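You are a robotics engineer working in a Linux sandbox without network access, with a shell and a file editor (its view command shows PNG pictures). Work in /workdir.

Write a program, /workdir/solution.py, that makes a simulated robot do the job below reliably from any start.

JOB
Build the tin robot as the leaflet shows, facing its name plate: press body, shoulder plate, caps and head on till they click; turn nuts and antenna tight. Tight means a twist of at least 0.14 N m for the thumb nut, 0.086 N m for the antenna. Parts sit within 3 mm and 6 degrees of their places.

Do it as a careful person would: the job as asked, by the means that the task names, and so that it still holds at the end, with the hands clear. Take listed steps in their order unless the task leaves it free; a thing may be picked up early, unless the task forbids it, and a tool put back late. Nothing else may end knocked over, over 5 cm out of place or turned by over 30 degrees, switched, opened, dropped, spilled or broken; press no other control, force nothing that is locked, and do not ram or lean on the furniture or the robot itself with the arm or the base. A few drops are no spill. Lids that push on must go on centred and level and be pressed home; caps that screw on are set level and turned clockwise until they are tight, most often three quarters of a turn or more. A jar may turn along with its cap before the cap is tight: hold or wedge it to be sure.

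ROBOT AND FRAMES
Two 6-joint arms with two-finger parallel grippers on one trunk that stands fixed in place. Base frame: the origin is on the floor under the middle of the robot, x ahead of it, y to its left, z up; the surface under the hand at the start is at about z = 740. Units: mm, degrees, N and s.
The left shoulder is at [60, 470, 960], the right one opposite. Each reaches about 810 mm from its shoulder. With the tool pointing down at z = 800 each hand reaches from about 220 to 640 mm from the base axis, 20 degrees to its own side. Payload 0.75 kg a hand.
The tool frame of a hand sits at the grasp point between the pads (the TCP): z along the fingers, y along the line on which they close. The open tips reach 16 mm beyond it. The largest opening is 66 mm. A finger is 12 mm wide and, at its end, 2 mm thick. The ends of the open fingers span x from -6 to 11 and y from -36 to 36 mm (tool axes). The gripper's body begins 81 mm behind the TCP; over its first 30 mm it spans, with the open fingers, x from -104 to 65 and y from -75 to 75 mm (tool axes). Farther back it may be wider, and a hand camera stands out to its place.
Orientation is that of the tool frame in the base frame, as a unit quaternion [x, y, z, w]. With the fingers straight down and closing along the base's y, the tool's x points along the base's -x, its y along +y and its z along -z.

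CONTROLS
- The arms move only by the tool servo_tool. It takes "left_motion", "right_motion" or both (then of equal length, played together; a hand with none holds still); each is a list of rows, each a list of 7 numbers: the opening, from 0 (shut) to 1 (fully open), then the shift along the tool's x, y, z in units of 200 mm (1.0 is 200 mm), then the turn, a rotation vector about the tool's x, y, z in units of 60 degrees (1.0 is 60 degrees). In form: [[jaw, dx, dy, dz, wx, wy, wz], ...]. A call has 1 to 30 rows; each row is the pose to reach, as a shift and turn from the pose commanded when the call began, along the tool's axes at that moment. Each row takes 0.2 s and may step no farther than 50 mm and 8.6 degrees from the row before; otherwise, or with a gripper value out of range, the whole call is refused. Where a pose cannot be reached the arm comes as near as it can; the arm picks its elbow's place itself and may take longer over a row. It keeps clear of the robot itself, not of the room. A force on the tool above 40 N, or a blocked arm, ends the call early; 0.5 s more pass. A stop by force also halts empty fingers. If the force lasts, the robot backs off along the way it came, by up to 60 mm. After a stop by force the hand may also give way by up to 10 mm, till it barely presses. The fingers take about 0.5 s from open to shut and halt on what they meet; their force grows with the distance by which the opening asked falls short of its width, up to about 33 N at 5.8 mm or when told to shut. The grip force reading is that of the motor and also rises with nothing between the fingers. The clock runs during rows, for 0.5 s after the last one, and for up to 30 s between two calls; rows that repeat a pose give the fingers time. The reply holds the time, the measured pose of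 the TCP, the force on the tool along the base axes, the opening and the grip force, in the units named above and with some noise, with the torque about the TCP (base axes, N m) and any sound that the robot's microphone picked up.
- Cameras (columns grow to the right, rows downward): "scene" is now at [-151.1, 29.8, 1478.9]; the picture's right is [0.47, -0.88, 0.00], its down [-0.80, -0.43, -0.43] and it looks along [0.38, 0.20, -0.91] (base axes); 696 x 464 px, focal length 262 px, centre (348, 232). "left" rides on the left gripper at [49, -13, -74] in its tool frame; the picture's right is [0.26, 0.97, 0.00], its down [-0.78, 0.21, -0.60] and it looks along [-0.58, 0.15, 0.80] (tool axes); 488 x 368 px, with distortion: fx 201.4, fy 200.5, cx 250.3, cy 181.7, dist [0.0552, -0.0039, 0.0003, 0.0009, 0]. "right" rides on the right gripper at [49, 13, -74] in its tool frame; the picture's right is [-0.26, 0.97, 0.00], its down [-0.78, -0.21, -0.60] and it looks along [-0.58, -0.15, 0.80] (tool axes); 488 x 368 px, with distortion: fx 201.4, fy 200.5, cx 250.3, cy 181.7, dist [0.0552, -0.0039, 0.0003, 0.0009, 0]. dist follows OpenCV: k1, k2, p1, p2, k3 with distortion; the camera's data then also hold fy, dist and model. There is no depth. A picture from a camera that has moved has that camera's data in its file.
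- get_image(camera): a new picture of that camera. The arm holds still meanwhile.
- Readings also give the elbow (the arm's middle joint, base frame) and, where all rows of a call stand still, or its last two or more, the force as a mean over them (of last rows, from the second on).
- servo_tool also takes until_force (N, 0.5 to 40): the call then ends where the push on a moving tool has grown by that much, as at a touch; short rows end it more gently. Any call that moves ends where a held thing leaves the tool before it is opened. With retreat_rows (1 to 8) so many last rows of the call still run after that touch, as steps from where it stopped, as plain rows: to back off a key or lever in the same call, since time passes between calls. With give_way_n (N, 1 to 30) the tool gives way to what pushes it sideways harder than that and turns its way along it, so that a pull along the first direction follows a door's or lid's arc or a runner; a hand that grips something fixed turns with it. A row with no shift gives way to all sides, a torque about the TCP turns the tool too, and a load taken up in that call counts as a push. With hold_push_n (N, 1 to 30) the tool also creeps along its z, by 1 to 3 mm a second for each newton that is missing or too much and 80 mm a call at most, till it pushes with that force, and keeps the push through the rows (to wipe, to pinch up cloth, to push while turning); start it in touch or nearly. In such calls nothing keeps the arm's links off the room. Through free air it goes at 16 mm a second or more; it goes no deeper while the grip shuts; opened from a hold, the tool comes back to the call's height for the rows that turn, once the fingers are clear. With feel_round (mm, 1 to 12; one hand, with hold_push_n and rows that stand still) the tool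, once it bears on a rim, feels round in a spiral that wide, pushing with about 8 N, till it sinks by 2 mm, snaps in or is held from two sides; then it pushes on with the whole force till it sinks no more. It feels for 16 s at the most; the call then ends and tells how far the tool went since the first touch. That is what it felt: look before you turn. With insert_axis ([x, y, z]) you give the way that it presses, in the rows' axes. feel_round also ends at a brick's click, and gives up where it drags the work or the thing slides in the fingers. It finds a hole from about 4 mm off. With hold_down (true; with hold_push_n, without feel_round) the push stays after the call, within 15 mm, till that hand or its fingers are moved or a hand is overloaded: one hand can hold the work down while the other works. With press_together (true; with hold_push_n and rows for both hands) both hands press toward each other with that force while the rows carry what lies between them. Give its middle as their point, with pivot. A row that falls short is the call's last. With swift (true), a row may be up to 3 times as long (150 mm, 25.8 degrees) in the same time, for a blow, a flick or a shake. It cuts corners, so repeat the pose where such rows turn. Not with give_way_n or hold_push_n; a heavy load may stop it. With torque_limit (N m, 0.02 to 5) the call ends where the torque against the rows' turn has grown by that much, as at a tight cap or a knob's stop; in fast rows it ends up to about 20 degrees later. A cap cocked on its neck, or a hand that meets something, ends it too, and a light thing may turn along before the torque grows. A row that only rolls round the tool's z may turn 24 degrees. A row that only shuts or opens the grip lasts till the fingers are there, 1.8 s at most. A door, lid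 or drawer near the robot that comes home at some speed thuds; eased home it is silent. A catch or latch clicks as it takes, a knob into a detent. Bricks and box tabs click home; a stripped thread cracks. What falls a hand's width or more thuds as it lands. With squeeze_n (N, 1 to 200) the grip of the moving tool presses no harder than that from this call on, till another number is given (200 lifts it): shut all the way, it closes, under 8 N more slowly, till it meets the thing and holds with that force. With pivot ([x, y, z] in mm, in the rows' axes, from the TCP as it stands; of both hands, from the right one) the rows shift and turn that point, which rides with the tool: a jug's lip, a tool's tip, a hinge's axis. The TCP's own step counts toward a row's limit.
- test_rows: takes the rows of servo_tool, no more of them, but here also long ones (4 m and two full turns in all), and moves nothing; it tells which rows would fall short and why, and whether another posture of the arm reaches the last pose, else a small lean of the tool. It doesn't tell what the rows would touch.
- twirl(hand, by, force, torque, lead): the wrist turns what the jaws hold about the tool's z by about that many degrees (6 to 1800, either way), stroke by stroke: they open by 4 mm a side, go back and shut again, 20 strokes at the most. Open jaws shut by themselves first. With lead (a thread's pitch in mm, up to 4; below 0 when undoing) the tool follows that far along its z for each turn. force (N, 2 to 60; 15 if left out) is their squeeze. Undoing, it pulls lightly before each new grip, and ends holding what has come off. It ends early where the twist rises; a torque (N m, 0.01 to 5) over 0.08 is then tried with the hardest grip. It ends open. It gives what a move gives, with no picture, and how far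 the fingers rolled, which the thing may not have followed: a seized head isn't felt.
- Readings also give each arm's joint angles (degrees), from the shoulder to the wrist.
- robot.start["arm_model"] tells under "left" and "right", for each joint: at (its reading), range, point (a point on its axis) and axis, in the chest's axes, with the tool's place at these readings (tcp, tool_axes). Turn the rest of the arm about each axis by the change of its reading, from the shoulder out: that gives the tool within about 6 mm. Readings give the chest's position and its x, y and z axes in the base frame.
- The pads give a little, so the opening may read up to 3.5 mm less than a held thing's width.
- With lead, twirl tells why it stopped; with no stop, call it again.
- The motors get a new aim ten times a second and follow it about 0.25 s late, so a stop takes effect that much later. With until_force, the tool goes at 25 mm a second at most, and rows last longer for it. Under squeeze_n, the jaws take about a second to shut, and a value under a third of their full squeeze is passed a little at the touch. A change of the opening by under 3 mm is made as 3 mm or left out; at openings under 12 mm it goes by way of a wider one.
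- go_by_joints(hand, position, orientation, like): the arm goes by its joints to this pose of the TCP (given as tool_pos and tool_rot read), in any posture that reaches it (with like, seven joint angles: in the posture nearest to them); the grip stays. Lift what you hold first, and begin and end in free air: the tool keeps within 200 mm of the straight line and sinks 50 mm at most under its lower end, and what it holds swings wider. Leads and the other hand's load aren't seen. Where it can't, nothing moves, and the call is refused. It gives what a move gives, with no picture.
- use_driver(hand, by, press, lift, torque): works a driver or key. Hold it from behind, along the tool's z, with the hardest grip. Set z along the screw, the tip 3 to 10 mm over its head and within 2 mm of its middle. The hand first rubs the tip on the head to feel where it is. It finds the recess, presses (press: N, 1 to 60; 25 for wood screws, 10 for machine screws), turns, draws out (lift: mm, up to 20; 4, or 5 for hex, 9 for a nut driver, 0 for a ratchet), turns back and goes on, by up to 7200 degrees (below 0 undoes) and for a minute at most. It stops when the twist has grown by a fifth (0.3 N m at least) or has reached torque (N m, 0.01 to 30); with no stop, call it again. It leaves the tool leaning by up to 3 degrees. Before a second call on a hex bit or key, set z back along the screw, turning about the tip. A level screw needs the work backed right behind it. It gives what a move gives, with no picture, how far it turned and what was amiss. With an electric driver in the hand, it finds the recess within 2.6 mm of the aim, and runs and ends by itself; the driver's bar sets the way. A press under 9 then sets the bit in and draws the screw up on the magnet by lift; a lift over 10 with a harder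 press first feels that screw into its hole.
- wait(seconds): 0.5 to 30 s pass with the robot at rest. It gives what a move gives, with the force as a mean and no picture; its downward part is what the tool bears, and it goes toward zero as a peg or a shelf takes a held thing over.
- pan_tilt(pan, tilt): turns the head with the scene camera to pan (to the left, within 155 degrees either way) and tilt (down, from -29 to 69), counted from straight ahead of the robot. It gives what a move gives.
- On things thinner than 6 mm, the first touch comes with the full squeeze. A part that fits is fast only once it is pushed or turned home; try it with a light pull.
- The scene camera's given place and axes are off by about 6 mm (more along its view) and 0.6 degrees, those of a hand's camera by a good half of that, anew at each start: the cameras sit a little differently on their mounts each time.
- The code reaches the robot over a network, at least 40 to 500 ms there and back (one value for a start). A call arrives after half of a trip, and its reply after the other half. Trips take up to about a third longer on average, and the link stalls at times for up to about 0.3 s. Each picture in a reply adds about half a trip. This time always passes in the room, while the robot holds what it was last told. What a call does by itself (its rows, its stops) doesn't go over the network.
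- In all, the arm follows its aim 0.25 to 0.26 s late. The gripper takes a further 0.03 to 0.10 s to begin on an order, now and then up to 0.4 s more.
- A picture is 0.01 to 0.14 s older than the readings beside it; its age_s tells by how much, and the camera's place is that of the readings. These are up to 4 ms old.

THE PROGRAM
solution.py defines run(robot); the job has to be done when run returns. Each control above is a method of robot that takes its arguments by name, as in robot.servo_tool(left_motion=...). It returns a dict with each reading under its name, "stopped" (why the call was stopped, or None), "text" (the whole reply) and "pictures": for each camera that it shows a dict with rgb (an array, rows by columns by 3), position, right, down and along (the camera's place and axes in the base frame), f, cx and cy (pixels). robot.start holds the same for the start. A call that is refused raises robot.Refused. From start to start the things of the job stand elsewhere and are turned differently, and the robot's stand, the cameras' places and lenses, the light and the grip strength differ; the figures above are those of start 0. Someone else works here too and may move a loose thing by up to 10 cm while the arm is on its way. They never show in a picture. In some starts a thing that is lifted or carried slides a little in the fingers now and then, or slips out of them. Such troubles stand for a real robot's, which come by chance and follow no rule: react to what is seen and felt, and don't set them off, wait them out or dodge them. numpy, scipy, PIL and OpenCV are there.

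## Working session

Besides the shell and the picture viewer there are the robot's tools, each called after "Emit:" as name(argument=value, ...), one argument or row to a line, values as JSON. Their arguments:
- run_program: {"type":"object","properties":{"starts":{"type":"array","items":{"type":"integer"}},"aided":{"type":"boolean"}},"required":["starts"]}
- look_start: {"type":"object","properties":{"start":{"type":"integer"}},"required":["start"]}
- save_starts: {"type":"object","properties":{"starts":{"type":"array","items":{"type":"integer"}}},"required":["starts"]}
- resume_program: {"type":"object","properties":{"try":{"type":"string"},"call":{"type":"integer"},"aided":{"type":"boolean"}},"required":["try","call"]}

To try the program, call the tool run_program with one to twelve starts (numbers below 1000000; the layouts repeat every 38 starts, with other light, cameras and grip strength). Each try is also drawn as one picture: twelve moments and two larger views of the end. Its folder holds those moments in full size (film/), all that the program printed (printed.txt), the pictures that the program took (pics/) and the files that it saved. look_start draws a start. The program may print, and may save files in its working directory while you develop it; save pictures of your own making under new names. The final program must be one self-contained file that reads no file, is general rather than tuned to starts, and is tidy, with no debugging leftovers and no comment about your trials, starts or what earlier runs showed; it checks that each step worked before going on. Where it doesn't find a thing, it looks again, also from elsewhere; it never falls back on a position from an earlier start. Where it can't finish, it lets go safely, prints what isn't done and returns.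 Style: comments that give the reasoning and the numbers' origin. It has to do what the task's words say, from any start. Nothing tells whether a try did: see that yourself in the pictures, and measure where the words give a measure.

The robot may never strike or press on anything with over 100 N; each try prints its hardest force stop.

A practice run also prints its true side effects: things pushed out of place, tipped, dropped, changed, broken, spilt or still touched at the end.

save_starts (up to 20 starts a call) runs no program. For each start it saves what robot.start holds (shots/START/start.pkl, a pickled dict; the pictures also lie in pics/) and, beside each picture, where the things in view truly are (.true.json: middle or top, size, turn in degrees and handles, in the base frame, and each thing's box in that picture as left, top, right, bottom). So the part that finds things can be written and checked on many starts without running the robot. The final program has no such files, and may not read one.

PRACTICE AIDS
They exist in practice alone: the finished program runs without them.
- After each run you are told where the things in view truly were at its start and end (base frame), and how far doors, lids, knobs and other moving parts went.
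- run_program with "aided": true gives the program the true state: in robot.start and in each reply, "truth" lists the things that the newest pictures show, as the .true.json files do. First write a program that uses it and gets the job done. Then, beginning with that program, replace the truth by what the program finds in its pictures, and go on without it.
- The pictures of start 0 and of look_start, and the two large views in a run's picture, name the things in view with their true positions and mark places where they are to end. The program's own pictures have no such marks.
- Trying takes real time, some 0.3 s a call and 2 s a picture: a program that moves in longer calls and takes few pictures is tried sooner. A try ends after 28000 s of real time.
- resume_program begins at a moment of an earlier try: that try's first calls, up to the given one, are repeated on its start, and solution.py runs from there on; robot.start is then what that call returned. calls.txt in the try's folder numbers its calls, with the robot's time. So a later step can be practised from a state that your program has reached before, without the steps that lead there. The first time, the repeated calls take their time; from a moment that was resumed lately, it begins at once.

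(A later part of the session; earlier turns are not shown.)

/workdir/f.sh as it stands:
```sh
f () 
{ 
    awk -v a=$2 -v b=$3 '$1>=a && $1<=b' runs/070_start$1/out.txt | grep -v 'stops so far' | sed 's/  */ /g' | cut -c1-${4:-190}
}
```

```bash
cd /workdir; . ./f.sh; f 124 0 92 150 | grep -v -e CHECKPOINT -e ' blob ' -e ' lead ' | cut -c1-140; cat src/d_kin.py | sed -n 70,111p; sed -n 140,363p src/c_vision.py
```

```text
0 camera left [ 0.83 0.49 -2.93 -0.25 -0.04 -0.17] [0.82 0.81 0.8 0.8 0.8 0.8 0.74 0.64 0.41]
0 camera right [-4.58 3.33 -3.07 -0.01 -0.18 0.15] [0.79 0.79 0.79 0.78 0.76 0.44 0.4 0.32 0.3 ]
8 fit l motor 0.81/64 jump 0.9
8 found motor [323.95 410.82 757.1 ] [0. 0. 1.] -7.04
8 fit l leg 0.21/65 jump 0.2
8 fit l nut 0.29/36 jump 0.1
10 fit l motor 0.78/59 jump 0.6
10 fit l nut 0.85/53 jump 0.1
10 found nut [338.59 264.24 747.2 ] [0. 0. 1.] -1.02
12 fit l motor 0.77/55 nut 0.86/14 jump 1.0
12 fit l leg 0.77/44 jump 0.2
12 found leg [273.78 336.96 763.25] [ 0. -0. 1.] 0.81
14 fit l motor 0.81/95 leg 0.83/30 nut 0.85/27 jump 0.8
14 fit l body 0.79/97 jump 0.9
14 found body [439.7 269.42 767.98] [-0. 1. -0.] -140.88
16 fit l body 0.80/105 jump 1.5
18 way round rack 141.96 74.86
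18 fit l key 0.77/52 panel 0.82/45 rack 0.79/147 jump 1.6
18 found rack [563.54 223.14 753.32] [-0. 0. 1.] -97.83
18 fit l ring 0.70/84 jump 0.1
18 found ring [490.24 105.92 745.4 ] [0. 0. 1.] 1.63
18 fit l nut 0.85/32 jump 0.1
18 found nut [634.69 367.29 747.2 ] [0. 0. 1.] 0.55
20 fit l rack 0.82/141 key 0.78/66 panel 0.82/47 nut 0.85/26 jump 1.3
22 fit l nut 0.85/29 jump 0.3
24 fit l rack 0.84/40 body 0.86/114 key 0.00/0 panel 0.78/35 ring 0.75/37 jump 0.9
24 fit l hip 0.81/199 jump 0.3
24 found hip [365.64 135.35 745.51] [-0. -0. 1.] 124.85
26 fit l rack 0.81/27 body 0.83/90 hip 0.82/151 key 0.69/11 panel 0.00/0 ring 0.71/34 nut 0.84/40 nut 0.83/28 jump 1.3
29 fit l ring 0.78/66 jump 0.7
29 fit l foot 0.82/115 jump 0.5
29 found foot [332.55 -32.83 748.44] [ 0. -0. 1.] -137.67
31 fit l hip 0.76/148 foot 0.85/100 ring 0.76/57 jump 1.7
33 fit l foot 0.84/129 jump 0.5
33 fit l foot 0.85/100 jump 0.1
33 found foot [259.32 -78.55 748.45] [-0. -0. 1.] -170.58
33 fit l cap 0.86/15 jump 0.0
33 found cap [ 322.04 -171.86 747.84] [-0. -0. 1.] 0.10
35 fit l foot 0.81/100 foot 0.83/109 cap 0.86/13 jump 0.4
37 fit l ring 0.75/78 cap 0.86/32 jump 0.5
37 way round stand 59.63 -22.57
37 fit l stand 0.66/183 jump 0.7
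37 found stand [451.07 -56.88 791.26] [0. 0. 1.] -91.43
40 fit r arm 0.73/62 jump 0.9
40 found arm [ 563.87 -248.05 747.9 ] [-0. -0. 1.] -106.65
40 fit r crown 0.26/30 jump 0.3
42 fit r stand 0.23/104 arm 0.38/62 foot 0.04/3 jump 3.2
42 phantom arm [ 568.05 -248.51 747.9 ]
42 fit r crown 0.85/31 jump 1.5
42 found crown [ 577.57 -169.11 745.01] [-0. 0. 1.] -2.26
44 fit r crown 0.83/24 jump 0.6
44 fit r arm 0.69/52 jump 0.1
44 found arm [ 567.46 -250.3 747.9 ] [-0. 0. 1.] -108.66
46 fit r stand 0.18/1 arm 0.72/32 cap 0.08/32 jump 3.0
46 fit r shoulder 0.73/165 jump 1.4
46 found shoulder [ 437.13 -397.76 757.68] [-0. -0. 1.] 4.22
46 fit r cap 0.86/29 jump 0.1
46 found cap [ 331.51 -152.94 747.84] [0. 0. 1.] -0.74
46 fit r cap 0.86/22 jump 0.1
46 found cap [ 352.88 -259.99 747.84] [-0. 0. 1.] 1.12
46 fit r antenna 0.78/42 jump 0.1
46 found antenna [ 389.7 -317.17 747.29] [-0. 0.99 -0.14] -109.94
48 fit r stand 0.22/152 shoulder 0.63/184 foot 0.00/0 foot 0.10/82 antenna 0.68/38 cap 0.00/0 cap 0.85/17 jump 3.3
50 fit r stand 0.17/178 shoulder 0.63/294 hip 0.00/0 arm 0.19/2 foot 0.00/0 foot 0.09/173 antenna 0.65/52 cap 0.77/17 cap 0.73/17 jump 2.7
50 phantom foot [255.56 -86.25 748.44]
50 fit r leg 0.77/43 jump 0.3
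50 found leg [ 342.65 -210.27 763.26] [-0. -0. 1.] -1.68
52 fit r stand 0.12/168 arm 0.00/0 foot 0.11/77 leg 0.73/46 antenna 0.67/60 cap 0.76/16 cap 0.83/24 jump 3.8
54 fit r stand 0.09/15 shoulder 0.71/115 leg 0.64/29 antenna 0.72/43 cap 0.86/19 cap 0.85/18 jump 1.1
56 fit r shoulder 0.74/171 arm 0.45/4 antenna 0.77/39 crown 0.00/0 cap 0.85/35 jump 0.9
58 fit r shoulder 0.66/129 leg 0.00/0 antenna 0.63/35 cap 0.00/0 cap 0.00/0 jump 1.4
58 fit r head 0.79/55 jump 0.1
58 found head [ 274.05 -392.83 760.8 ] [ 0. 1. -0.] 66.70
61 fit r shoulder 0.67/128 head 0.79/62 leg 0.00/0 antenna 0.63/27 cap 0.00/0 jump 0.7
63 fit r shoulder 0.60/215 jump 1.0
63 fit r arm 0.71/57 jump 0.2
63 found arm [ 426.2 -540.4 747.91] [0. 0. 1.] -52.45
65 fit r shoulder 0.65/133 arm 0.62/30 jump 1.0
67 jump 7.36 ['stand', 'body', 'hip', 'crown', 'ring', 'nut']
67 fit r stand 0.26/275 body 0.80/27 hip 0.13/162 crown 0.85/45 ring 0.15/37 nut 0.00/0 jump 3.3
67 fit r ring 0.66/36 jump 0.1
67 found ring [503.16 122.13 745.4 ] [0. 0. 1.] -0.26
69 fit r stand 0.34/243 foot 0.08/133 jump 2.6
69 phantom foot [329.95 -41.41 748.42]
69 fit r foot 0.70/111 jump 0.5
69 found foot [345.17 -15.89 748.44] [-0. 0. 1.] -138.30
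69 fit r ring 0.70/31 jump 0.1
69 found ring [505.85 125.26 745.4 ] [ 0. -0. 1.] -0.43
71 fit r stand 0.12/249 shoulder 0.63/123 key 0.23/61 ring 0.74/73 jump 2.0
73 fit r stand 0.27/277 hip 0.28/170 crown 0.86/48 nut 0.09/25 jump 3.6
73 phantom hip [364.42 127.05 745.55]
73 fit r hip 0.80/142 jump 0.2
73 found hip [379.47 154.15 745.5 ] [0. 0. 1.] 124.64
76 fit l stand 0.64/153 key 0.59/56 leg 0.17/25 antenna 0.00/0 ring 0.12/74 cap 0.09/30 cap 0.00/0 jump 1.4
76 fit l ring 0.74/70 jump 0.1
76 found ring [488.66 96.12 745.4 ] [-0. -0. 1.] 1.47
78 fit l stand 0.81/66 rack 0.82/148 key 0.66/50 panel 0.79/58 ring 0.71/50 jump 2.0
80 fit l stand 0.68/171 rack 0.74/31 body 0.18/120 hip 0.19/171 key 0.00/0 panel 0.75/24 foot 0.11/42 ring 0.72/34 nut 0.85/45 jump 1.9
80 phantom hip [379.55 154.31 745.5 ]
80 phantom foot [344.89 -16.79 748.44]
80 fit l hip 0.82/167 jump 0.2
80 found hip [364.57 126.65 745.5 ] [-0. -0. 1.] 124.39
82 fit l stand 0.62/202 hip 0.81/160 motor 0.77/59 leg 0.73/69 crown 0.09/20 nut 0.85/29 jump 2.0
84 fit l rack 0.81/127 body 0.22/135 key 0.68/78 panel 0.72/20 motor 0.80/86 jump 3.4
84 phantom body [450.39 284.97 767.96]
87 fit l rack 0.83/76 key 0.66/18 panel 0.74/44 nut 0.85/36 jump 0.9
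87 fit l body 0.77/122 jump 0.3
89 fit l hip 0.83/192 jump 0.5
89 fit l body 0.77/145 jump 0.1
89 found body [438.39 261.3 768. ] [-0. 1. -0.] -140.79
91 fit l rack 0.83/81 body 0.85/134 key 0.73/58 panel 0.80/19 motor 0.81/80 jump 1.7
                                        -pitch if flip else pitch, self.sign * (last + flip)])))
        return sorted(found, key=lambda q: abs(q[3]))


class TrueTool:
    """The true pose of a tool, as a guess of 24 numbers: what the six joints' readings lack, how the arm's
    foot and the hand are off, and a small rest that holds only near the present posture."""

    SPREAD = [1, 1, 1, 3, 3, 3] + [8, 8, 8, 0.5, 0.5, 0.5] + [1, 1, 1, 0.4, 0.4, 0.4] + [0.6, 0.6, 0.6, 0.2, 0.2, 0.2]

    def __init__(self, linkage):
        self.linkage = linkage
        self.value = np.zeros(24)
        self.q = self.known = None

    def move(self, step):
        self.value = self.value + step

    def away_from(self, value):
        return self.value - value

    def at(self, q):
        """The true pose of the tool at these readings, and how it steps with the 24 numbers."""
        T, by_joint = self.linkage.slopes(q + self.value[:6])
        foot = shift(*self.linkage.shoulder)
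        T = foot @ from_step(self.value[6:12]) @ inv(foot) @ T @ from_step(self.value[12:18] + self.value[18:])
        return T, np.c_[by_joint, adjoint(inv(T) @ foot), np.eye(6), np.eye(6)]

    def link(self):
        if self.known is None or self.known[0] is not self.value or self.known[1] is not self.q:
            self.known = self.value, self.q, self.at(self.q)
        return self.known[2]

    def readings(self, T, margin=0.0):
        """The joint readings at which the true tool has this pose."""
        foot = shift(*self.linkage.shoulder)
        T = foot @ inv(from_step(self.value[6:12])) @ inv(foot) @ T @ inv(from_step(self.value[12:18] + self.value[18:]))
        found = [q - self.value[:6] for q in self.linkage.solve(T)]
        # The shoulder's limit is what ends the reach on the table, so less is kept in hand there.
        margin = margin * np.array([1, 0.25, 1, 1, 1, 1])
        low, high = self.linkage.limits.T
        return [q for q in found if (q > low + margin).all() and (q < high - margin).all()]
            slopes.append((link, adjoint(T) @ slope))
    return T, slopes


class Sighting:
    """A shape in a picture. The chain leads from the camera to the shape. With weight 0 it only hides others."""

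    def __init__(self, picture, shape, chain, weight=1.0):
        self.picture, self.shape, self.chain, self.weight = picture, shape, chain, weight
        self.points = np.zeros((0, 3))
        self.support = self.seen = 0.0

    def place(self):
        self.T = follow(self.chain)[0]
        self.eye = inv(self.T)[:3, 3]
        centre = apply(self.T, self.shape.centre)
        self.way, self.cone = unit(centre), math.asin(min(self.shape.radius / np.linalg.norm(centre), 1))

    def may_cover(self, other):
        return self.cone > 1.5 or self.way @ other.way > math.cos(min(self.cone + other.cone + 0.03, math.pi))

    def cast(self, rays, margin=0.0):
        return self.shape.cast(self.eye, rays @ self.T[:3, :3], margin)

    def lay_points(self, others, spacing):
        """Spreads points along the edges that the camera can see, with the colours to expect on both sides."""
        picture, shape = self.picture, self.shape
        weights = shape.edge_weights(self.eye)
        edges = np.flatnonzero(weights)
        ends = apply(self.T, shape.ends[edges])
        ahead = ends[..., 2].min(1) > 10
        edges, ends = edges[ahead], picture.project(ends[ahead])
        lengths = np.linalg.norm(ends[:, 1] - ends[:, 0], axis=1) + 1e-9
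        marks = np.arange(spacing / 2, lengths.sum(), spacing)
        k = np.searchsorted(np.cumsum(lengths), marks)
        along = 1 - (np.cumsum(lengths)[k] - marks) / lengths[k]
        edges = edges[k]
        ways = shape.ends[edges, 1] - shape.ends[edges, 0]
        points = shape.ends[edges, 0] + along[:, None] * ways
        P = apply(self.T, points)
        uv = picture.project(P)
        tangents = picture.project(apply(self.T, points + 0.01 * ways)) - uv
        normals = tangents[:, ::-1] * [1, -1] / (np.linalg.norm(tangents, axis=1, keepdims=True) + 1e-12)
        inward = picture.project(apply(self.T, shape.middles[edges])) - uv
        normals *= np.where((normals * inward).sum(1) > 0, -1, 1)[:, None]
        distance = np.linalg.norm(P, axis=1)
        rays = np.concatenate([picture.rays(uv + d * normals) for d in (-1.5, 1.5)])
        depth, colour = np.full(len(rays), np.inf), np.full(len(rays), TABLE)
        keep = picture.inside(uv)
        for other in others:
            d, c = other.cast(rays)
            colour[d < depth] = c[d < depth]
            depth = np.minimum(depth, d)
            # A finger's outline is less sure than a part's, so points keep 1 mm clear of it.
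            margin = 1.0 if other.shape.solid_colours[0] == FINGER and other is not self else -0.15
            keep &= other.cast(P / distance[:, None], margin)[0] > distance - 0.3
        depth, colour = depth.reshape(2, -1), colour.reshape(2, -1)
        # Next to the outline of something nearer, the picture's edge would be that thing's.
        keep &= (depth > distance - 8).all(0) | (colour == shape.colours[edges]).all(0) & (depth > distance - 25).all(0)
        keep &= colour[1] != FINGER
        self.inner = np.where(shape.printed[edges] | np.isinf(depth[0]), shape.colours[edges], colour[0])[keep]
        self.outer = colour[1][keep]
        self.edges, self.along = edges[keep], along[keep]
        self.points, self.uv, self.normals = points[keep], uv[keep], normals[keep]
        self.weights = weights[self.edges] * self.weight * spacing / 3

    def find_edges(self, reach):
        """Looks across each point for the three likeliest edges: strong ones that part the right colours."""
        if not len(self.points):
            return
        steps = np.arange(-reach - 2, reach + 2.1, 0.5)
        across = self.uv[:, None] + steps[:, None] * self.normals[:, None]
        beside = (self.normals[:, ::-1] * [1, -1])[:, None]
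        rgb = sum(sample(self.picture.rgb, across + d * beside) for d in (-1, 0, 1)) / 3
        slope = np.linalg.norm(rgb[:, 5:-3] - rgb[:, 3:-5] + rgb[:, 6:-2] - rgb[:, 2:-6], axis=2) / 3
        inner, outer = (self.picture.look_up(c, across) for c in (self.inner, self.outer))
        parts = np.maximum(inner[:, :-8] - inner[:, 8:], 0) + np.maximum(outer[:, 8:] - outer[:, :-8], 0)
        # Where no table shows beyond an outline, the background is unknown and only the inner colour can tell.
        unknown = (self.outer == TABLE) & (outer[:, len(steps) // 2:].max(1) < 0.5)
        parts += 0.55 * inner[:, :-8] * unknown[:, None]
        fits = np.where((self.inner == self.outer)[:, None], 0.1 + 0.3 * (inner[:, :-8] + inner[:, 8:]),
                        0.1 + 0.9 * np.minimum(parts, 1))
        score = slope ** 2 / (slope ** 2 + 10 ** 2) * fits
        before, at, after = slope[:, :-2], slope[:, 1:-1], slope[:, 2:]
        score = score[:, 1:-1] * (at >= before) * (at > after) * (0.5 + 0.5 * at / (at.max(1, keepdims=True) + 1e-6))
        offsets = steps[5:-5] + 0.25 * (before - after) / np.minimum(before - 2 * at + after, -1e-6)
        best = np.argsort(-score, axis=1)[:, :3]
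        self.scores = np.take_along_axis(score, best, 1)
        self.offsets = np.where(self.scores > 0, np.take_along_axis(offsets, best, 1), 0)

    def pull(self, width):
        """The normal equations for a step in the camera's frame; edges beyond `width` pixels fade out."""
        T, slopes = follow(self.chain)
        P = apply(T, self.points)
        gaps = self.offsets - ((self.picture.project(P) - self.uv) * self.normals).sum(1)[:, None]
        odds = self.scores * np.exp(-0.5 * (gaps / width) ** 2)
        shares = odds / (odds.sum(1, keepdims=True) + 0.15)
        n = self.normals * self.picture.f / P[:, 2:]
        g = np.c_[n, -(n * P[:, :2]).sum(1) / P[:, 2]]
        # The last three columns stand for errors that all points share: a swollen outline and a small shift.
        J = np.c_[g, np.cross(P, g) * RAD, np.full(len(P), SWELL), self.normals * SLIDE]
        w = self.weights / max(EDGE_NOISE, 0.5 * width) ** 2
        self.shares = shares.sum(1)
        self.gaps = (shares * gaps).sum(1) / (self.shares + 1e-9)
        self.seen = self.weights.sum() / self.weight
        self.support = (self.weights * self.shares).sum() / self.weights.sum()
        H, b = (J.T * (w * self.shares)) @ J, J.T @ (w * self.shares * self.gaps)
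        shared = H[:6, 6:] @ np.linalg.inv(H[6:, 6:] + np.eye(3))
        return H[:6, :6] - shared @ H[6:, :6], b[:6] - shared @ b[6:], slopes


def lay_out(sightings, spacing):
    for s in sightings:
        s.place()
    active = [s for s in sightings if s.weight]
    for s in active:
        s.lay_points([o for o in sightings if o.picture is s.picture and o.may_cover(s)], spacing)
    return [s for s in active if len(s.points)]


class Belief:
    """A set of guesses with their joint covariance: a Kalman filter whose measurements are pictures."""

    def __init__(self, *pairs):
        self.slots, self.cov = {}, np.zeros((0, 0))
        for guess, spread in pairs:
            self.add(guess, spread)

    def add(self, guess, spread):
        self.slots[guess] = len(self.cov) + np.arange(len(spread))
        self.cov = np.pad(self.cov, (0, len(spread)))
        self.loosen(guess, spread)
        return guess

    def drop(self, guess):
        gone = self.slots.pop(guess, None)
        if gone is not None:
            self.cov = np.delete(np.delete(self.cov, gone, 0), gone, 1)
            self.slots = {g: k - len(gone) * (k[0] > gone[0]) for g, k in self.slots.items()}

    def loosen(self, guess, spread, keep=1.0):
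        """Scales what is known of the guess by `keep` and adds fresh doubt."""
        k = self.slots[guess]
        self.cov[k] *= np.reshape(keep, (-1, 1))
        self.cov[:, k] *= keep
        self.cov[k, k] += np.square(spread) + 1e-8

    def rows(self, slopes):
        S = np.zeros((6, len(self.cov)))
        for guess, slope in slopes:
            if guess in self.slots:
                S[:, self.slots[guess]] += slope
        return S

    def doubt(self, chain):
        """The covariance of a chain's product, as a step in its last frame."""
        T, slopes = follow(chain)
        S = adjoint(inv(T)) @ self.rows(slopes)
        return S @ self.cov @ S.T

    def save(self):
        return {g: g.value for g in self.slots}, dict(self.slots), self.cov.copy()

    def restore(self, saved):
        for guess, value in saved[0].items():
            guess.value = value
        self.slots, self.cov = dict(saved[1]), saved[2].copy()

    def fit(self, sightings, reaches):
        """Moves the guesses to fit the pictures, searching `reaches` pixels wide in turn."""
        before, firmness = {g: g.value for g in self.slots}, np.linalg.inv(self.cov)
        for reach in reaches:
            active = lay_out(sightings, 4 if reach > 4 else 2.5)
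            for s in active:
                s.find_edges(reach)
            for width in np.geomspace(0.5 * reach, max(0.2 * reach, 0.9), 4):
                away = np.concatenate([g.away_from(value) for g, value in before.items()])
                H, b = firmness.copy(), -firmness @ away
                for s in active:
                    own_H, own_b, slopes = s.pull(width)
                    S = self.rows(slopes)
                    H += S.T @ own_H @ S
                    b += S.T @ own_b
                step = np.linalg.solve(H, b)
                for guess, k in self.slots.items():
                    guess.move(step[k])
        self.cov = np.linalg.inv(H)
        self.cov = (self.cov + self.cov.T) / 2

    def jump(self, saved):
        """How far the guesses have moved since they were saved, in standard deviations."""
        away = np.concatenate([guess.away_from(value) for guess, value in saved[0].items()])
        return math.sqrt(away @ np.linalg.solve(saved[2], away))

    def pin(self, chain, T, spread):
        """Takes it as measured that the chain's product is T, to within the spread."""
        now, slopes = follow(chain)
        S = adjoint(inv(now)) @ self.rows(slopes)
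        gain = self.cov @ S.T @ np.linalg.inv(S @ self.cov @ S.T + np.diag(np.square(spread)))
        step = gain @ to_step(inv(now) @ T)
        for guess, k in self.slots.items():
            guess.move(step[k])
        self.cov = self.cov - gain @ S @ self.cov


def best_shift(sightings, reach, step=2):
    """The shift in the picture that best puts the sightings' outlines between the right colours, and its merit."""
    active = lay_out(sightings, 4)
    if not active:
        return np.zeros(2), 0.0
    picture = active[0].picture
    uv, normals, inner, outer = (np.concatenate([getattr(s, k) for s in active])
                                 for k in ('uv', 'normals', 'inner', 'outer'))
    use = np.flatnonzero(inner != outer)
    if not len(use):
        return np.zeros(2), 0.0
    use = use[::1 + len(use) // 150]
    grid = np.arange(-reach, reach + 1, step)
    shifts = np.stack(np.meshgrid(grid, grid), -1).reshape(-1, 2)
    within, without = (uv[use, None] + d * normals[use, None] + shifts for d in (-2.5, 2.5))
    merit = (picture.look_up(inner[use], within) - picture.look_up(inner[use], without)
             + picture.look_up(outer[use], without) - picture.look_up(outer[use], within)).mean(0) / 2
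    best = np.argmax(merit * (1 - 0.15 * (shifts ** 2).sum(1) / reach ** 2))
    return shifts[best], float(merit[best])
```

```bash
cd /workdir; ls; wc -l src/*.py; cat src/a_geom.py src/b_parts.py
```

```text
__pycache__
dev.py
devsol.py
dimfit.py
dims.pkl
dr.py
dry.py
e1.py
e2.py
e3.py
e4.py
ed.py
ev.py
f.sh
fallback1.py
fin.py
final.py
hv.py
lay
lib0.py
make.py
models.py
mont.py
o.sh
o1.txt
o2.txt
old
pics
rebuild.py
res_0.pkl
res_2.pkl
resume.py
rp.py
runs
shots
show.py
sm.sh
solution.py
src
src_bak1
src_bak10
src_bak2
src_bak3
src_bak4
src_bak5
src_bak6
src_bak7
src_bak8
src_bak9
start0
t.py
t1.py
t10.py
t11.pkl
t11.py
t12.py
t13.py
t2.py
t3.py
t4.py
t5.py
t6.py
t7.py
t8.py
t9.py
topview.py
tr.py
v
xp.py
   222 src/a_geom.py
   131 src/b_parts.py
   363 src/c_vision.py
   111 src/d_kin.py
   244 src/e_arm.py
   312 src/f_scene.py
   445 src/g_find.py
   451 src/h_handle.py
   649 src/i_build.py
   209 src/j_job.py
  3137 total
import math
from contextlib import suppress
from functools import cache, cached_property
from itertools import islice, product

import cv2
import numpy as np
from scipy import ndimage
from scipy.spatial import ConvexHull
from scipy.spatial.distance import cdist
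from scipy.spatial.transform import Rotation

# ---------------------------------------------------------------------------
# Poses: 4 x 4 matrices in mm; angles in degrees unless a name says otherwise.
# ---------------------------------------------------------------------------

X, Y, Z = np.eye(3)
RAD = math.pi / 180


def unit(v):
    return np.asarray(v, float) / (np.linalg.norm(v) + 1e-12)


def wrap(angle):
    return (angle + 180) % 360 - 180


def shift(x=0.0, y=0.0, z=0.0):
    T = np.eye(4)
    T[:3, 3] = x, y, z
    return T


def turn(axis, angle):
    T = np.eye(4)
    T[:3, :3] = cv2.Rodrigues(unit(axis) * (angle * RAD))[0]
    return T


def pose(position, axes):
    T = np.eye(4)
    T[:3, :3] = axes[:3, :3]
    T[:3, 3] = position
    return T


def inv(T):
    return pose(-T[:3, :3].T @ T[:3, 3], T[:3, :3].T)


def apply(T, points):
    return np.asarray(points, float) @ T[:3, :3].T + T[:3, 3]


def from_step(d):
    """The pose for six numbers: a shift in mm and a rotation vector in degrees."""
    return pose(d[:3], cv2.Rodrigues(np.asarray(d[3:], float) * RAD)[0])


def to_step(T):
    return np.r_[T[:3, 3], Rotation.from_matrix(T[:3, :3]).as_rotvec(degrees=True)]


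def adjoint(T):
    """Carries a small step from the frame T into the frame that T is given in."""
    R = T[:3, :3]
    A = np.zeros((6, 6))
    A[:3, :3] = A[3:, 3:] = R
    A[:3, 3:] = np.cross(T[:3, 3], R.T).T * RAD
    return A


def blend(A, B, t):
    return A @ from_step(t * to_step(inv(A) @ B))


def heading(v):
    return math.degrees(math.atan2(v[1], v[0]))


def angle_between(a, b):
    return math.degrees(math.acos(np.clip(unit(a) @ unit(b), -1, 1)))


# ---------------------------------------------------------------------------
# Shapes: a part is a union of convex solids, with flat marks on their faces.
# ---------------------------------------------------------------------------

def circle(r, n=24):
    a = (np.arange(n) + 0.5) * 2 * math.pi / n
    # The polygon is a little larger than the circle, so that their mean widths agree.
    return np.c_[np.cos(a), np.sin(a)] * r * (math.pi / n) / math.sin(math.pi / n)


def rect(w, d, r=0.0):
    signs = [(1, 1), (-1, 1), (-1, -1), (1, -1)]
    if r <= 0:
        return np.array(signs) * [w / 2, d / 2]
    return np.array([[sx * (w / 2 - r) + r * math.cos(a), sy * (d / 2 - r) + r * math.sin(a)]
                     for k, (sx, sy) in enumerate(signs) for a in (k * 90 + np.array([0, 30, 60, 90])) * RAD])


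class Solid:
    """A convex solid, lofted through level outlines [(z, points), ...] from the bottom up.

    `outline` and `crease` tell how much its outline and its inner edges count in a fit."""

    def __init__(self, levels, colour, at=np.eye(4), crease=0.5, outline=1.0, hides=True):
        self.colour, self.hides = colour, hides
        V = apply(at, np.concatenate([np.c_[p, np.full(len(p), z)] for z, p in levels]))
        m, n = len(levels), len(levels[0][1])
        faces = [[i * n + k, i * n + (k + 1) % n, (i + 1) * n + (k + 1) % n, (i + 1) * n + k]
                 for i in range(m - 1) for k in range(n)]
        faces += [list(range(n))[::-1], list(range((m - 1) * n, m * n))]
        normals = np.array([unit(np.cross(V[f], V[f[1:] + f[:1]]).sum(0)) for f in faces])
        normals *= np.sign(np.linalg.det(at))
        self.vertices, self.faces = V, faces
        self.planes = np.c_[normals, -(V @ normals.T).max(0)]
        sides = {}
        for j, f in enumerate(faces):
            for a, b in zip(f, f[1:] + f[:1]):
                sides.setdefault((min(a, b), max(a, b)), []).append(j)
        self.ends = V[np.array(list(sides))]
        self.sides = self.planes[np.array(list(sides.values()))]
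        sharp = (self.sides[:, 0, :3] * self.sides[:, 1, :3]).sum(1) < math.cos(50 * RAD)
        self.weights = np.c_[np.full(len(sharp), outline), crease * sharp]


class Mark:
    """A hole or a printed figure on a face: a convex outline in the x-y plane of `at`, seen from +z.

    With weight 0 it only counts where areas of colour are compared."""

    def __init__(self, points, colour, at, weight=1.0):
        self.colour, self.film = colour, Solid([(-0.3, points), (0.3, points)], colour, at)
        self.vertices = apply(at, np.c_[points, np.zeros(len(points))])
        self.ends = np.stack([self.vertices, np.roll(self.vertices, -1, 0)], 1)
        # Its plane is put 15 mm out, so that it only counts when it is not seen at a grazing angle.
        self.sides = np.tile(np.r_[at[:3, 2], -at[:3, 2] @ at[:3, 3] - 15], (len(points), 2, 1))
        self.weights = np.tile([0, weight], (len(points), 1))


def box(w, d, z0, z1, colour, x=0.0, y=0.0, corner=0.0, **kw):
    outline = rect(w, d, corner) + [x, y]
    return Solid([(z0, outline), (z1, outline)], colour, **kw)


def lathe(profile, colour, x=0.0, y=0.0, n=24, **kw):
    return Solid([(z, circle(r, n) + [x, y]) for z, r in profile], colour, **kw)


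def rod(diameter, z0, z1, colour, x=0.0, y=0.0, **kw):
    return lathe([(z0, diameter / 2), (z1, diameter / 2)], colour, x, y, **kw)


def ball(diameter, z, colour, **kw):
    a = np.array([-75, -45, -15, 15, 45, 75]) * RAD
    return lathe(list(zip(z + 0.51 * diameter * np.sin(a), 0.51 * diameter * np.cos(a))), colour, n=12, **kw)


class Shape:
    def __init__(self, *items):
        self.solids = [s for s in items if isinstance(s, Solid) and s.hides]
        self.films = [s.film for s in items if isinstance(s, Mark)]
        self.vertices = np.concatenate([s.vertices for s in items])
        self.low, self.high = self.vertices.min(0), self.vertices.max(0)
        self.centre = (self.low + self.high) / 2
        self.radius = np.linalg.norm(self.vertices - self.centre, axis=1).max()
        self.planes = np.concatenate([s.planes for s in self.solids])
        self.first_planes = np.cumsum([0] + [len(s.planes) for s in self.solids[:-1]])
        self.solid_colours = np.array([s.colour for s in self.solids])
        self.ends, self.sides, self.weights = (np.concatenate([getattr(s, k) for s in items])
                                               for k in ('ends', 'sides', 'weights'))
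        each = [len(s.ends) for s in items]
        self.middles = np.repeat([s.vertices.mean(0) for s in items], each, axis=0)
        self.colours = np.repeat([s.colour for s in items], each)
        self.printed = np.repeat([isinstance(s, Mark) for s in items], each)

    @cached_property
    def painted(self):
        """The shape with its marks as thin solids, so that rays see them."""
        return Shape(*self.solids, *self.films)

    @cached_property
    def balls(self):
        """Balls of 5 mm radius that fill the shape roughly, for when it is carried."""
        spans = [np.linspace(a + 4, b - 4, int((b - a) / 11) + 1) if b - a > 11 else [(a + b) / 2]
                 for a, b in zip(self.low, self.high)]
        grid = np.stack(np.meshgrid(*spans), -1).reshape(-1, 3)
        grid = grid[self.gaps(grid, np.zeros(len(grid))) < 4]
        return np.c_[grid, np.full(len(grid), 5.0)]

    def gaps(self, points, radii):
        """How far each ball is from the shape at the least; 30 stands for more."""
        gaps = np.full(len(points), 30.0)
        outside = np.linalg.norm(np.maximum(np.maximum(self.low - points, points - self.high), 0), axis=1)
        near = np.flatnonzero(outside - radii < 30)
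        if len(near):
            heights = points[near] @ self.planes[:, :3].T + self.planes[:, 3]
            nearest = np.maximum.reduceat(heights, self.first_planes, axis=1).min(1)
            gaps[near] = np.minimum(np.where(outside[near] > 0, np.maximum(nearest, outside[near]), nearest) - radii[near], 30)
        return gaps

    def edge_weights(self, eye):
        facing = self.sides @ np.r_[eye, 1] > 0
        return self.weights[:, 0] * (facing[:, 0] != facing[:, 1]) + self.weights[:, 1] * facing.all(1)

    def cast(self, eye, rays, margin=0.0):
        """For unit rays from the eye: the distance to the first solid (inf if none) and its colour."""
        depth, colour = np.full(len(rays), np.inf), np.zeros(len(rays), int)
        to_centre = self.centre - eye
        near = np.flatnonzero(to_centre @ to_centre - (rays @ to_centre) ** 2 < (self.radius + abs(margin)) ** 2)
        if len(near):
            rate = rays[near] @ self.planes[:, :3].T
            rate[np.abs(rate) < 1e-9] = 1e-9
            t = (margin - self.planes @ np.r_[eye, 1]) / rate
            enter = np.maximum.reduceat(np.where(rate < 0, t, 0), self.first_planes, axis=1)
            leave = np.minimum.reduceat(np.where(rate > 0, t, np.inf), self.first_planes, axis=1)
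            enter[enter >= leave] = np.inf
            depth[near], colour[near] = enter.min(1), self.solid_colours[enter.argmin(1)]
        return depth, colour


# ---------------------------------------------------------------------------
# The parts, as measured in close pictures. Each frame has its origin in the
# middle of the part's bottom, z up, the robot's front toward -y and its key
# side toward +x. Outlines are up to 0.8 mm under size, as the edges are bevelled.
# ---------------------------------------------------------------------------

TABLE, RED, BLUE, YELLOW, ORANGE, BLACK, STEEL, CREAM, WOOD, HOLE, FINGER = range(11)
BRASS = YELLOW      # The cameras can not tell the two apart.
TABLE_Z = 740.0
PIXEL_CENTRE = 0.5
EDGE_NOISE = 1.0
SWELL, SLIDE = 0.4, 0.15
FOUND = 0.4
FRONT, REAR, RIGHT, LEFT, UNDER = turn(X, 90), turn(X, -90), turn(Y, 90), turn(Y, -90), turn(X, 180)
BOTH = (-1, 1)


def hole(diameter, x, y, z, weight=1.0):
    return Mark(circle(diameter / 2, 16), HOLE, shift(x, y, z), weight)


def wall(w, d, z0, z1, x, y):
    return box(w, d, z0, z1, BLUE, x, y, crease=0, outline=0)


def claw():
    a = np.array([-50, -20, 20, 60, 90, 120, 160, 200, 230]) * RAD
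    outline = np.c_[np.cos(a), np.sin(a)] * 13.8 + [0, -65.4]
    return Solid([(5, outline), (11, outline)], RED, crease=0, outline=0.3)


def dome(radius, z0, z1):
    a = np.array([0, 20, 40, 60, 80]) * RAD
    return [(0, radius)] + list(zip(z0 + (z1 - z0) * np.sin(a), radius * np.cos(a)))


def finger(side):
    """A finger with its pad at y = 0, in the tool's axes: a wedge, the bulge of its hinge, and its root."""
    mirror = np.diag([1.0, side, 1, 1])

    def section(x0, x1, y0, y1):
        return np.array([[x1, y1], [x0, y1], [x0, y0], [x1, y0]])

    root = section(-23, 24, 7.3, 25.8)
    return Shape(Solid([(-55, section(-26, 23, 6.8, 31)), (16.2, section(-1.3, 8.6, 0, 1.8))], FINGER, mirror, crease=0),
                 rod(19, 12, 25.8, FINGER, at=mirror @ shift(18, 0, -49.5) @ REAR, n=20, crease=0),
                 Solid([(-85, root), (-55, root)], FINGER, mirror, crease=0, outline=0))


FINGERS = {side: finger(side) for side in BOTH}
PALM = Shape(box(74, 150, -115, -81, FINGER), box(70, 50, -140, -81, FINGER, x=-69), box(70, 70, -220, -115, FINGER),
             box(30, 50, -100, -68, FINGER, x=50))
# The robot's own deck in the base frame, as far as test_rows reports it.
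DECK = Shape(box(600, 1200, 0, 837, BLACK, x=-121))
# The leaflet leans back by 30 degrees from its foot line, which lies along y; its prop is behind it.
LEAFLET = Shape(Solid([(0, rect(230, 440) + [110, 0]), (270, rect(8, 440) + [154, 0])], CREAM))
SHAPES = {
    'stand': Shape(box(129.1, 99.2, 2.5, 14.7, BLACK, corner=2, crease=0.3),
                   *[rod(5.6, 15, 100, STEEL, s * 22, 6, n=12) for s in BOTH],
                   *[rod(4.5, 15, 24, STEEL, s * 22, -18, n=12, outline=0.5) for s in BOTH]),
    'foot': Shape(box(31.4, 56.4, 0.6, 16, RED, corner=4.7), hole(7, 0, 11.6, 16), Mark(circle(3.5, 16), HOLE, shift(0, 11.6, 0.6) @ UNDER),
                  *[Mark(rect(22, 3), STEEL, shift(0, y, 16.3)) for y in (-9, -15, -21)]),
    'leg': Shape(rod(24, 0.5, 46, STEEL, crease=1), hole(6.7, 0, 0, 46), Mark(circle(3.35, 16), HOLE, shift(0, 0, 0.5) @ UNDER)),
    'hip': Shape(box(80, 56, 0, 4.3, YELLOW, corner=1), box(69, 45.1, 4.3, 11, YELLOW),
                 *[Mark(circle(3.35, 16), HOLE, shift(s * 22) @ face) for s in BOTH for face in (shift(0, 0, 11), UNDER)]),
    'nut': Shape(rod(19.4, 0.4, 14, BRASS), hole(6.5, 0, 0, 14), Mark(circle(3.25, 16), HOLE, shift(0, 0, 0.4) @ UNDER)),
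    'body': Shape(box(80, 56, 0, 72, BLUE, corner=3, hides=False), wall(74, 50, 26, 45.4, 0, 0), wall(74, 8.5, 45, 65, 0, -20.4),
                  *[wall(78, 3.8, 0, 72, 0, s * 26) for s in BOTH], *[wall(3.8, 54, 0, 72, s * 38, 0) for s in BOTH],
                  Mark(rect(12.6, 12.6), BRASS, shift(40, 3.8, 47.5) @ RIGHT), Mark(rect(12, 12), BLACK, shift(40.2, 3.8, 47.5) @ RIGHT, 0),
                  Mark(rect(40, 13), STEEL, shift(0, -28, 13.5) @ FRONT, 0), Mark(rect(44, 27), HOLE, shift(0, -28, 46.5) @ FRONT, 0),
                  Mark(rect(72.2, 48.4), BLUE, shift(0, 0, 72), 0.5), Mark(rect(72.2, 48.4), BLUE, UNDER, 0.5)),
    'motor': Shape(box(35.2, 25.3, 0.2, 34, BRASS), Mark(np.array([[2, -6], [14.2, 0], [2, 6]]), RED, shift(0, 0, 34)),
                   Mark(rect(5.7, 5.7), HOLE, shift(17.7, 0, 18.5) @ RIGHT),
                   Mark(circle(10), STEEL, shift(-6.2, -12.8, 18.8) @ FRONT, 0), Mark(circle(5.8), RED, shift(9.3, -12.8, 11) @ FRONT, 0)),
    'key': Shape(box(25.4, 36, -1.9, 1.9, STEEL, corner=9.4, at=FRONT), box(42, 3.6, -1.8, 1.8, STEEL, x=-33.7)),
    'panel': Shape(box(55.8, 3.8, 0, 35.2, CREAM),
                   *[Mark(rect(6.4, 6.4), colour, shift(x, -2, 8.8) @ FRONT)
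                     for x, colour in ((-13.3, RED), (-4.4, YELLOW), (13.3, BLUE))]),
    'rack': Shape(box(149.8, 44, 0, 14, WOOD, corner=1), box(7.5, 13.6, 14, 26.6, WOOD, 12.2, crease=0.2, outline=0.3)),
    'shoulder': Shape(box(124, 56, 6.2, 11.8, RED, corner=5), box(72, 48, 0, 6.2, RED, outline=0.3, crease=0),
                      *[box(8, 8, 11.8, 27.6, STEEL, s * 52) for s in BOTH],
                      *[rod(5.2, 27.6, 35.4, STEEL, s * 52, n=12) for s in BOTH],
                      rod(18.5, 11.8, 21.1, STEEL), box(11.8, 11.8, 21.1, 32.8, STEEL)),
    'arm': Shape(box(20.8, 22.7, 0, 15.8, BLUE, corner=2.8), Mark(rect(8.9, 8.9), HOLE, shift(0, 0, 15.8)),
                 rod(14.3, 11.4, 54, STEEL, at=shift(0, 0, 8) @ FRONT, n=12, outline=0.4, crease=0), claw()),
    'cap': Shape(lathe(dome(10.5, 8.4, 15.8), YELLOW, crease=0), Mark(circle(3, 16), HOLE, UNDER, 0.5)),
    'ring': Shape(rod(29.8, 0.6, 10, BLACK), Mark(circle(10), BLACK, shift(0, 0, 10)), hole(19, 0, 0, 10.2, 0)),
    'head': Shape(box(47.8, 41.6, 0, 37, BLUE, corner=4.5), rod(5.3, 37, 54.8, STEEL, n=12),
                  *[rod(13.1, 23.9, 26.9, RED, at=shift(0, 0, 20.3) @ side, n=16) for side in (LEFT, RIGHT)],
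                  *[Mark(circle(5.5, 12), YELLOW, shift(s * 11, -20.8, 24) @ FRONT, 0) for s in BOTH],
                  Mark(rect(28, 7), HOLE, shift(0, -20.8, 8.5) @ FRONT, 0), Mark(rect(12.6, 12.6), HOLE, UNDER, 0.5)),
    'crown': Shape(lathe([(0, 15.7), (8.4, 15.7), (10, 13.8)], ORANGE), hole(6.1, 0, 0, 10), Mark(circle(3.05, 16), HOLE, UNDER)),
    'antenna': Shape(rod(17.4, 0.3, 13.6, STEEL), rod(2.8, 13.6, 38, STEEL, n=8, crease=0), ball(9.4, 41, RED),
                     Mark(circle(3.3, 16), HOLE, UNDER)),
}

TWINS = ('foot', 'leg', 'nut', 'arm', 'cap')
RACKED = {'key': (55, 0, 23), 'panel': (-39.5, 0, 4)}       # Where these two stand in the rack's slot.
# After how many degrees about its z a part looks the same again; ROUND parts are tried in steps of 15.
ROUND = 15
REPEAT = {'stand': 360, 'leg': ROUND, 'nut': ROUND, 'cap': ROUND, 'ring': ROUND, 'crown': ROUND, 'antenna': ROUND,
          'hip': 180, 'shoulder': 180}
ENDS_ALIKE = ('leg', 'nut', 'ring')
SWINGING = ('head', 'arm')      # Their square holes leave them some 5 degrees of play each way.
# The directions of each part that can be upward as it lies on the table, first the one in which such a kit is
# laid out. The antenna's ball sinks by 8 degrees; the head can also lie aslant on its rod's tip, and the key
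# can stand on its wing's rim and its shaft's tip.
RESTS = {'stand': [Z], 'rack': [Z], 'foot': [Z, -Z, X, -X], 'leg': [Z, Y], 'hip': [Z, -Z], 'nut': [Z, Y],
         'body': [Y, Z, -Y, -Z, X, -X], 'motor': [Z, Y, -Y, X, -X, -Z], 'panel': [-Y, Y, Z],
         'shoulder': [Z], 'arm': [Z, -Z], 'cap': [Z, Y, -Z], 'ring': [Z, Y], 'crown': [Z, -Z, Y],
         'head': [Y, -Y, Z, X, -X] + [unit(up) for s in BOTH for up in ((0, s, -1.02), (s, 0, -1.19))],
         'antenna': [turn(X, -8)[:3, 1], Z], 'key': [Y, turn(Y, 19)[:3, 2]]}


def resting(shape, up):
    """The pose of a shape on the table, with its direction `up` upward and its middle over the origin."""
    R = turn(np.cross(up, Z) if abs(up[2]) < 0.9999 else X, angle_between(up, Z))
    # The outlines of standing parts begin just above their bottoms, where the edges are bevelled.
    bottom = 0 if up[2] > 0.999 and shape.low[2] >= 0 else apply(R, shape.vertices)[:, 2].min()
    return shift(*-apply(R, shape.centre)[:2], TABLE_Z - bottom) @ R


def settled(shape, P):
    """Where a part comes to rest when it is let go at P: one that leans a little rocks upright."""
    up = P[2, :3]
    if not 0.9 < up[2] < 0.9999 or shape.low[2] < -1:
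        return P
    R = turn(np.cross(P[:3, 2], Z), angle_between(up, Z)) @ P
    return pose([*P[:2, 3], TABLE_Z], R)
```

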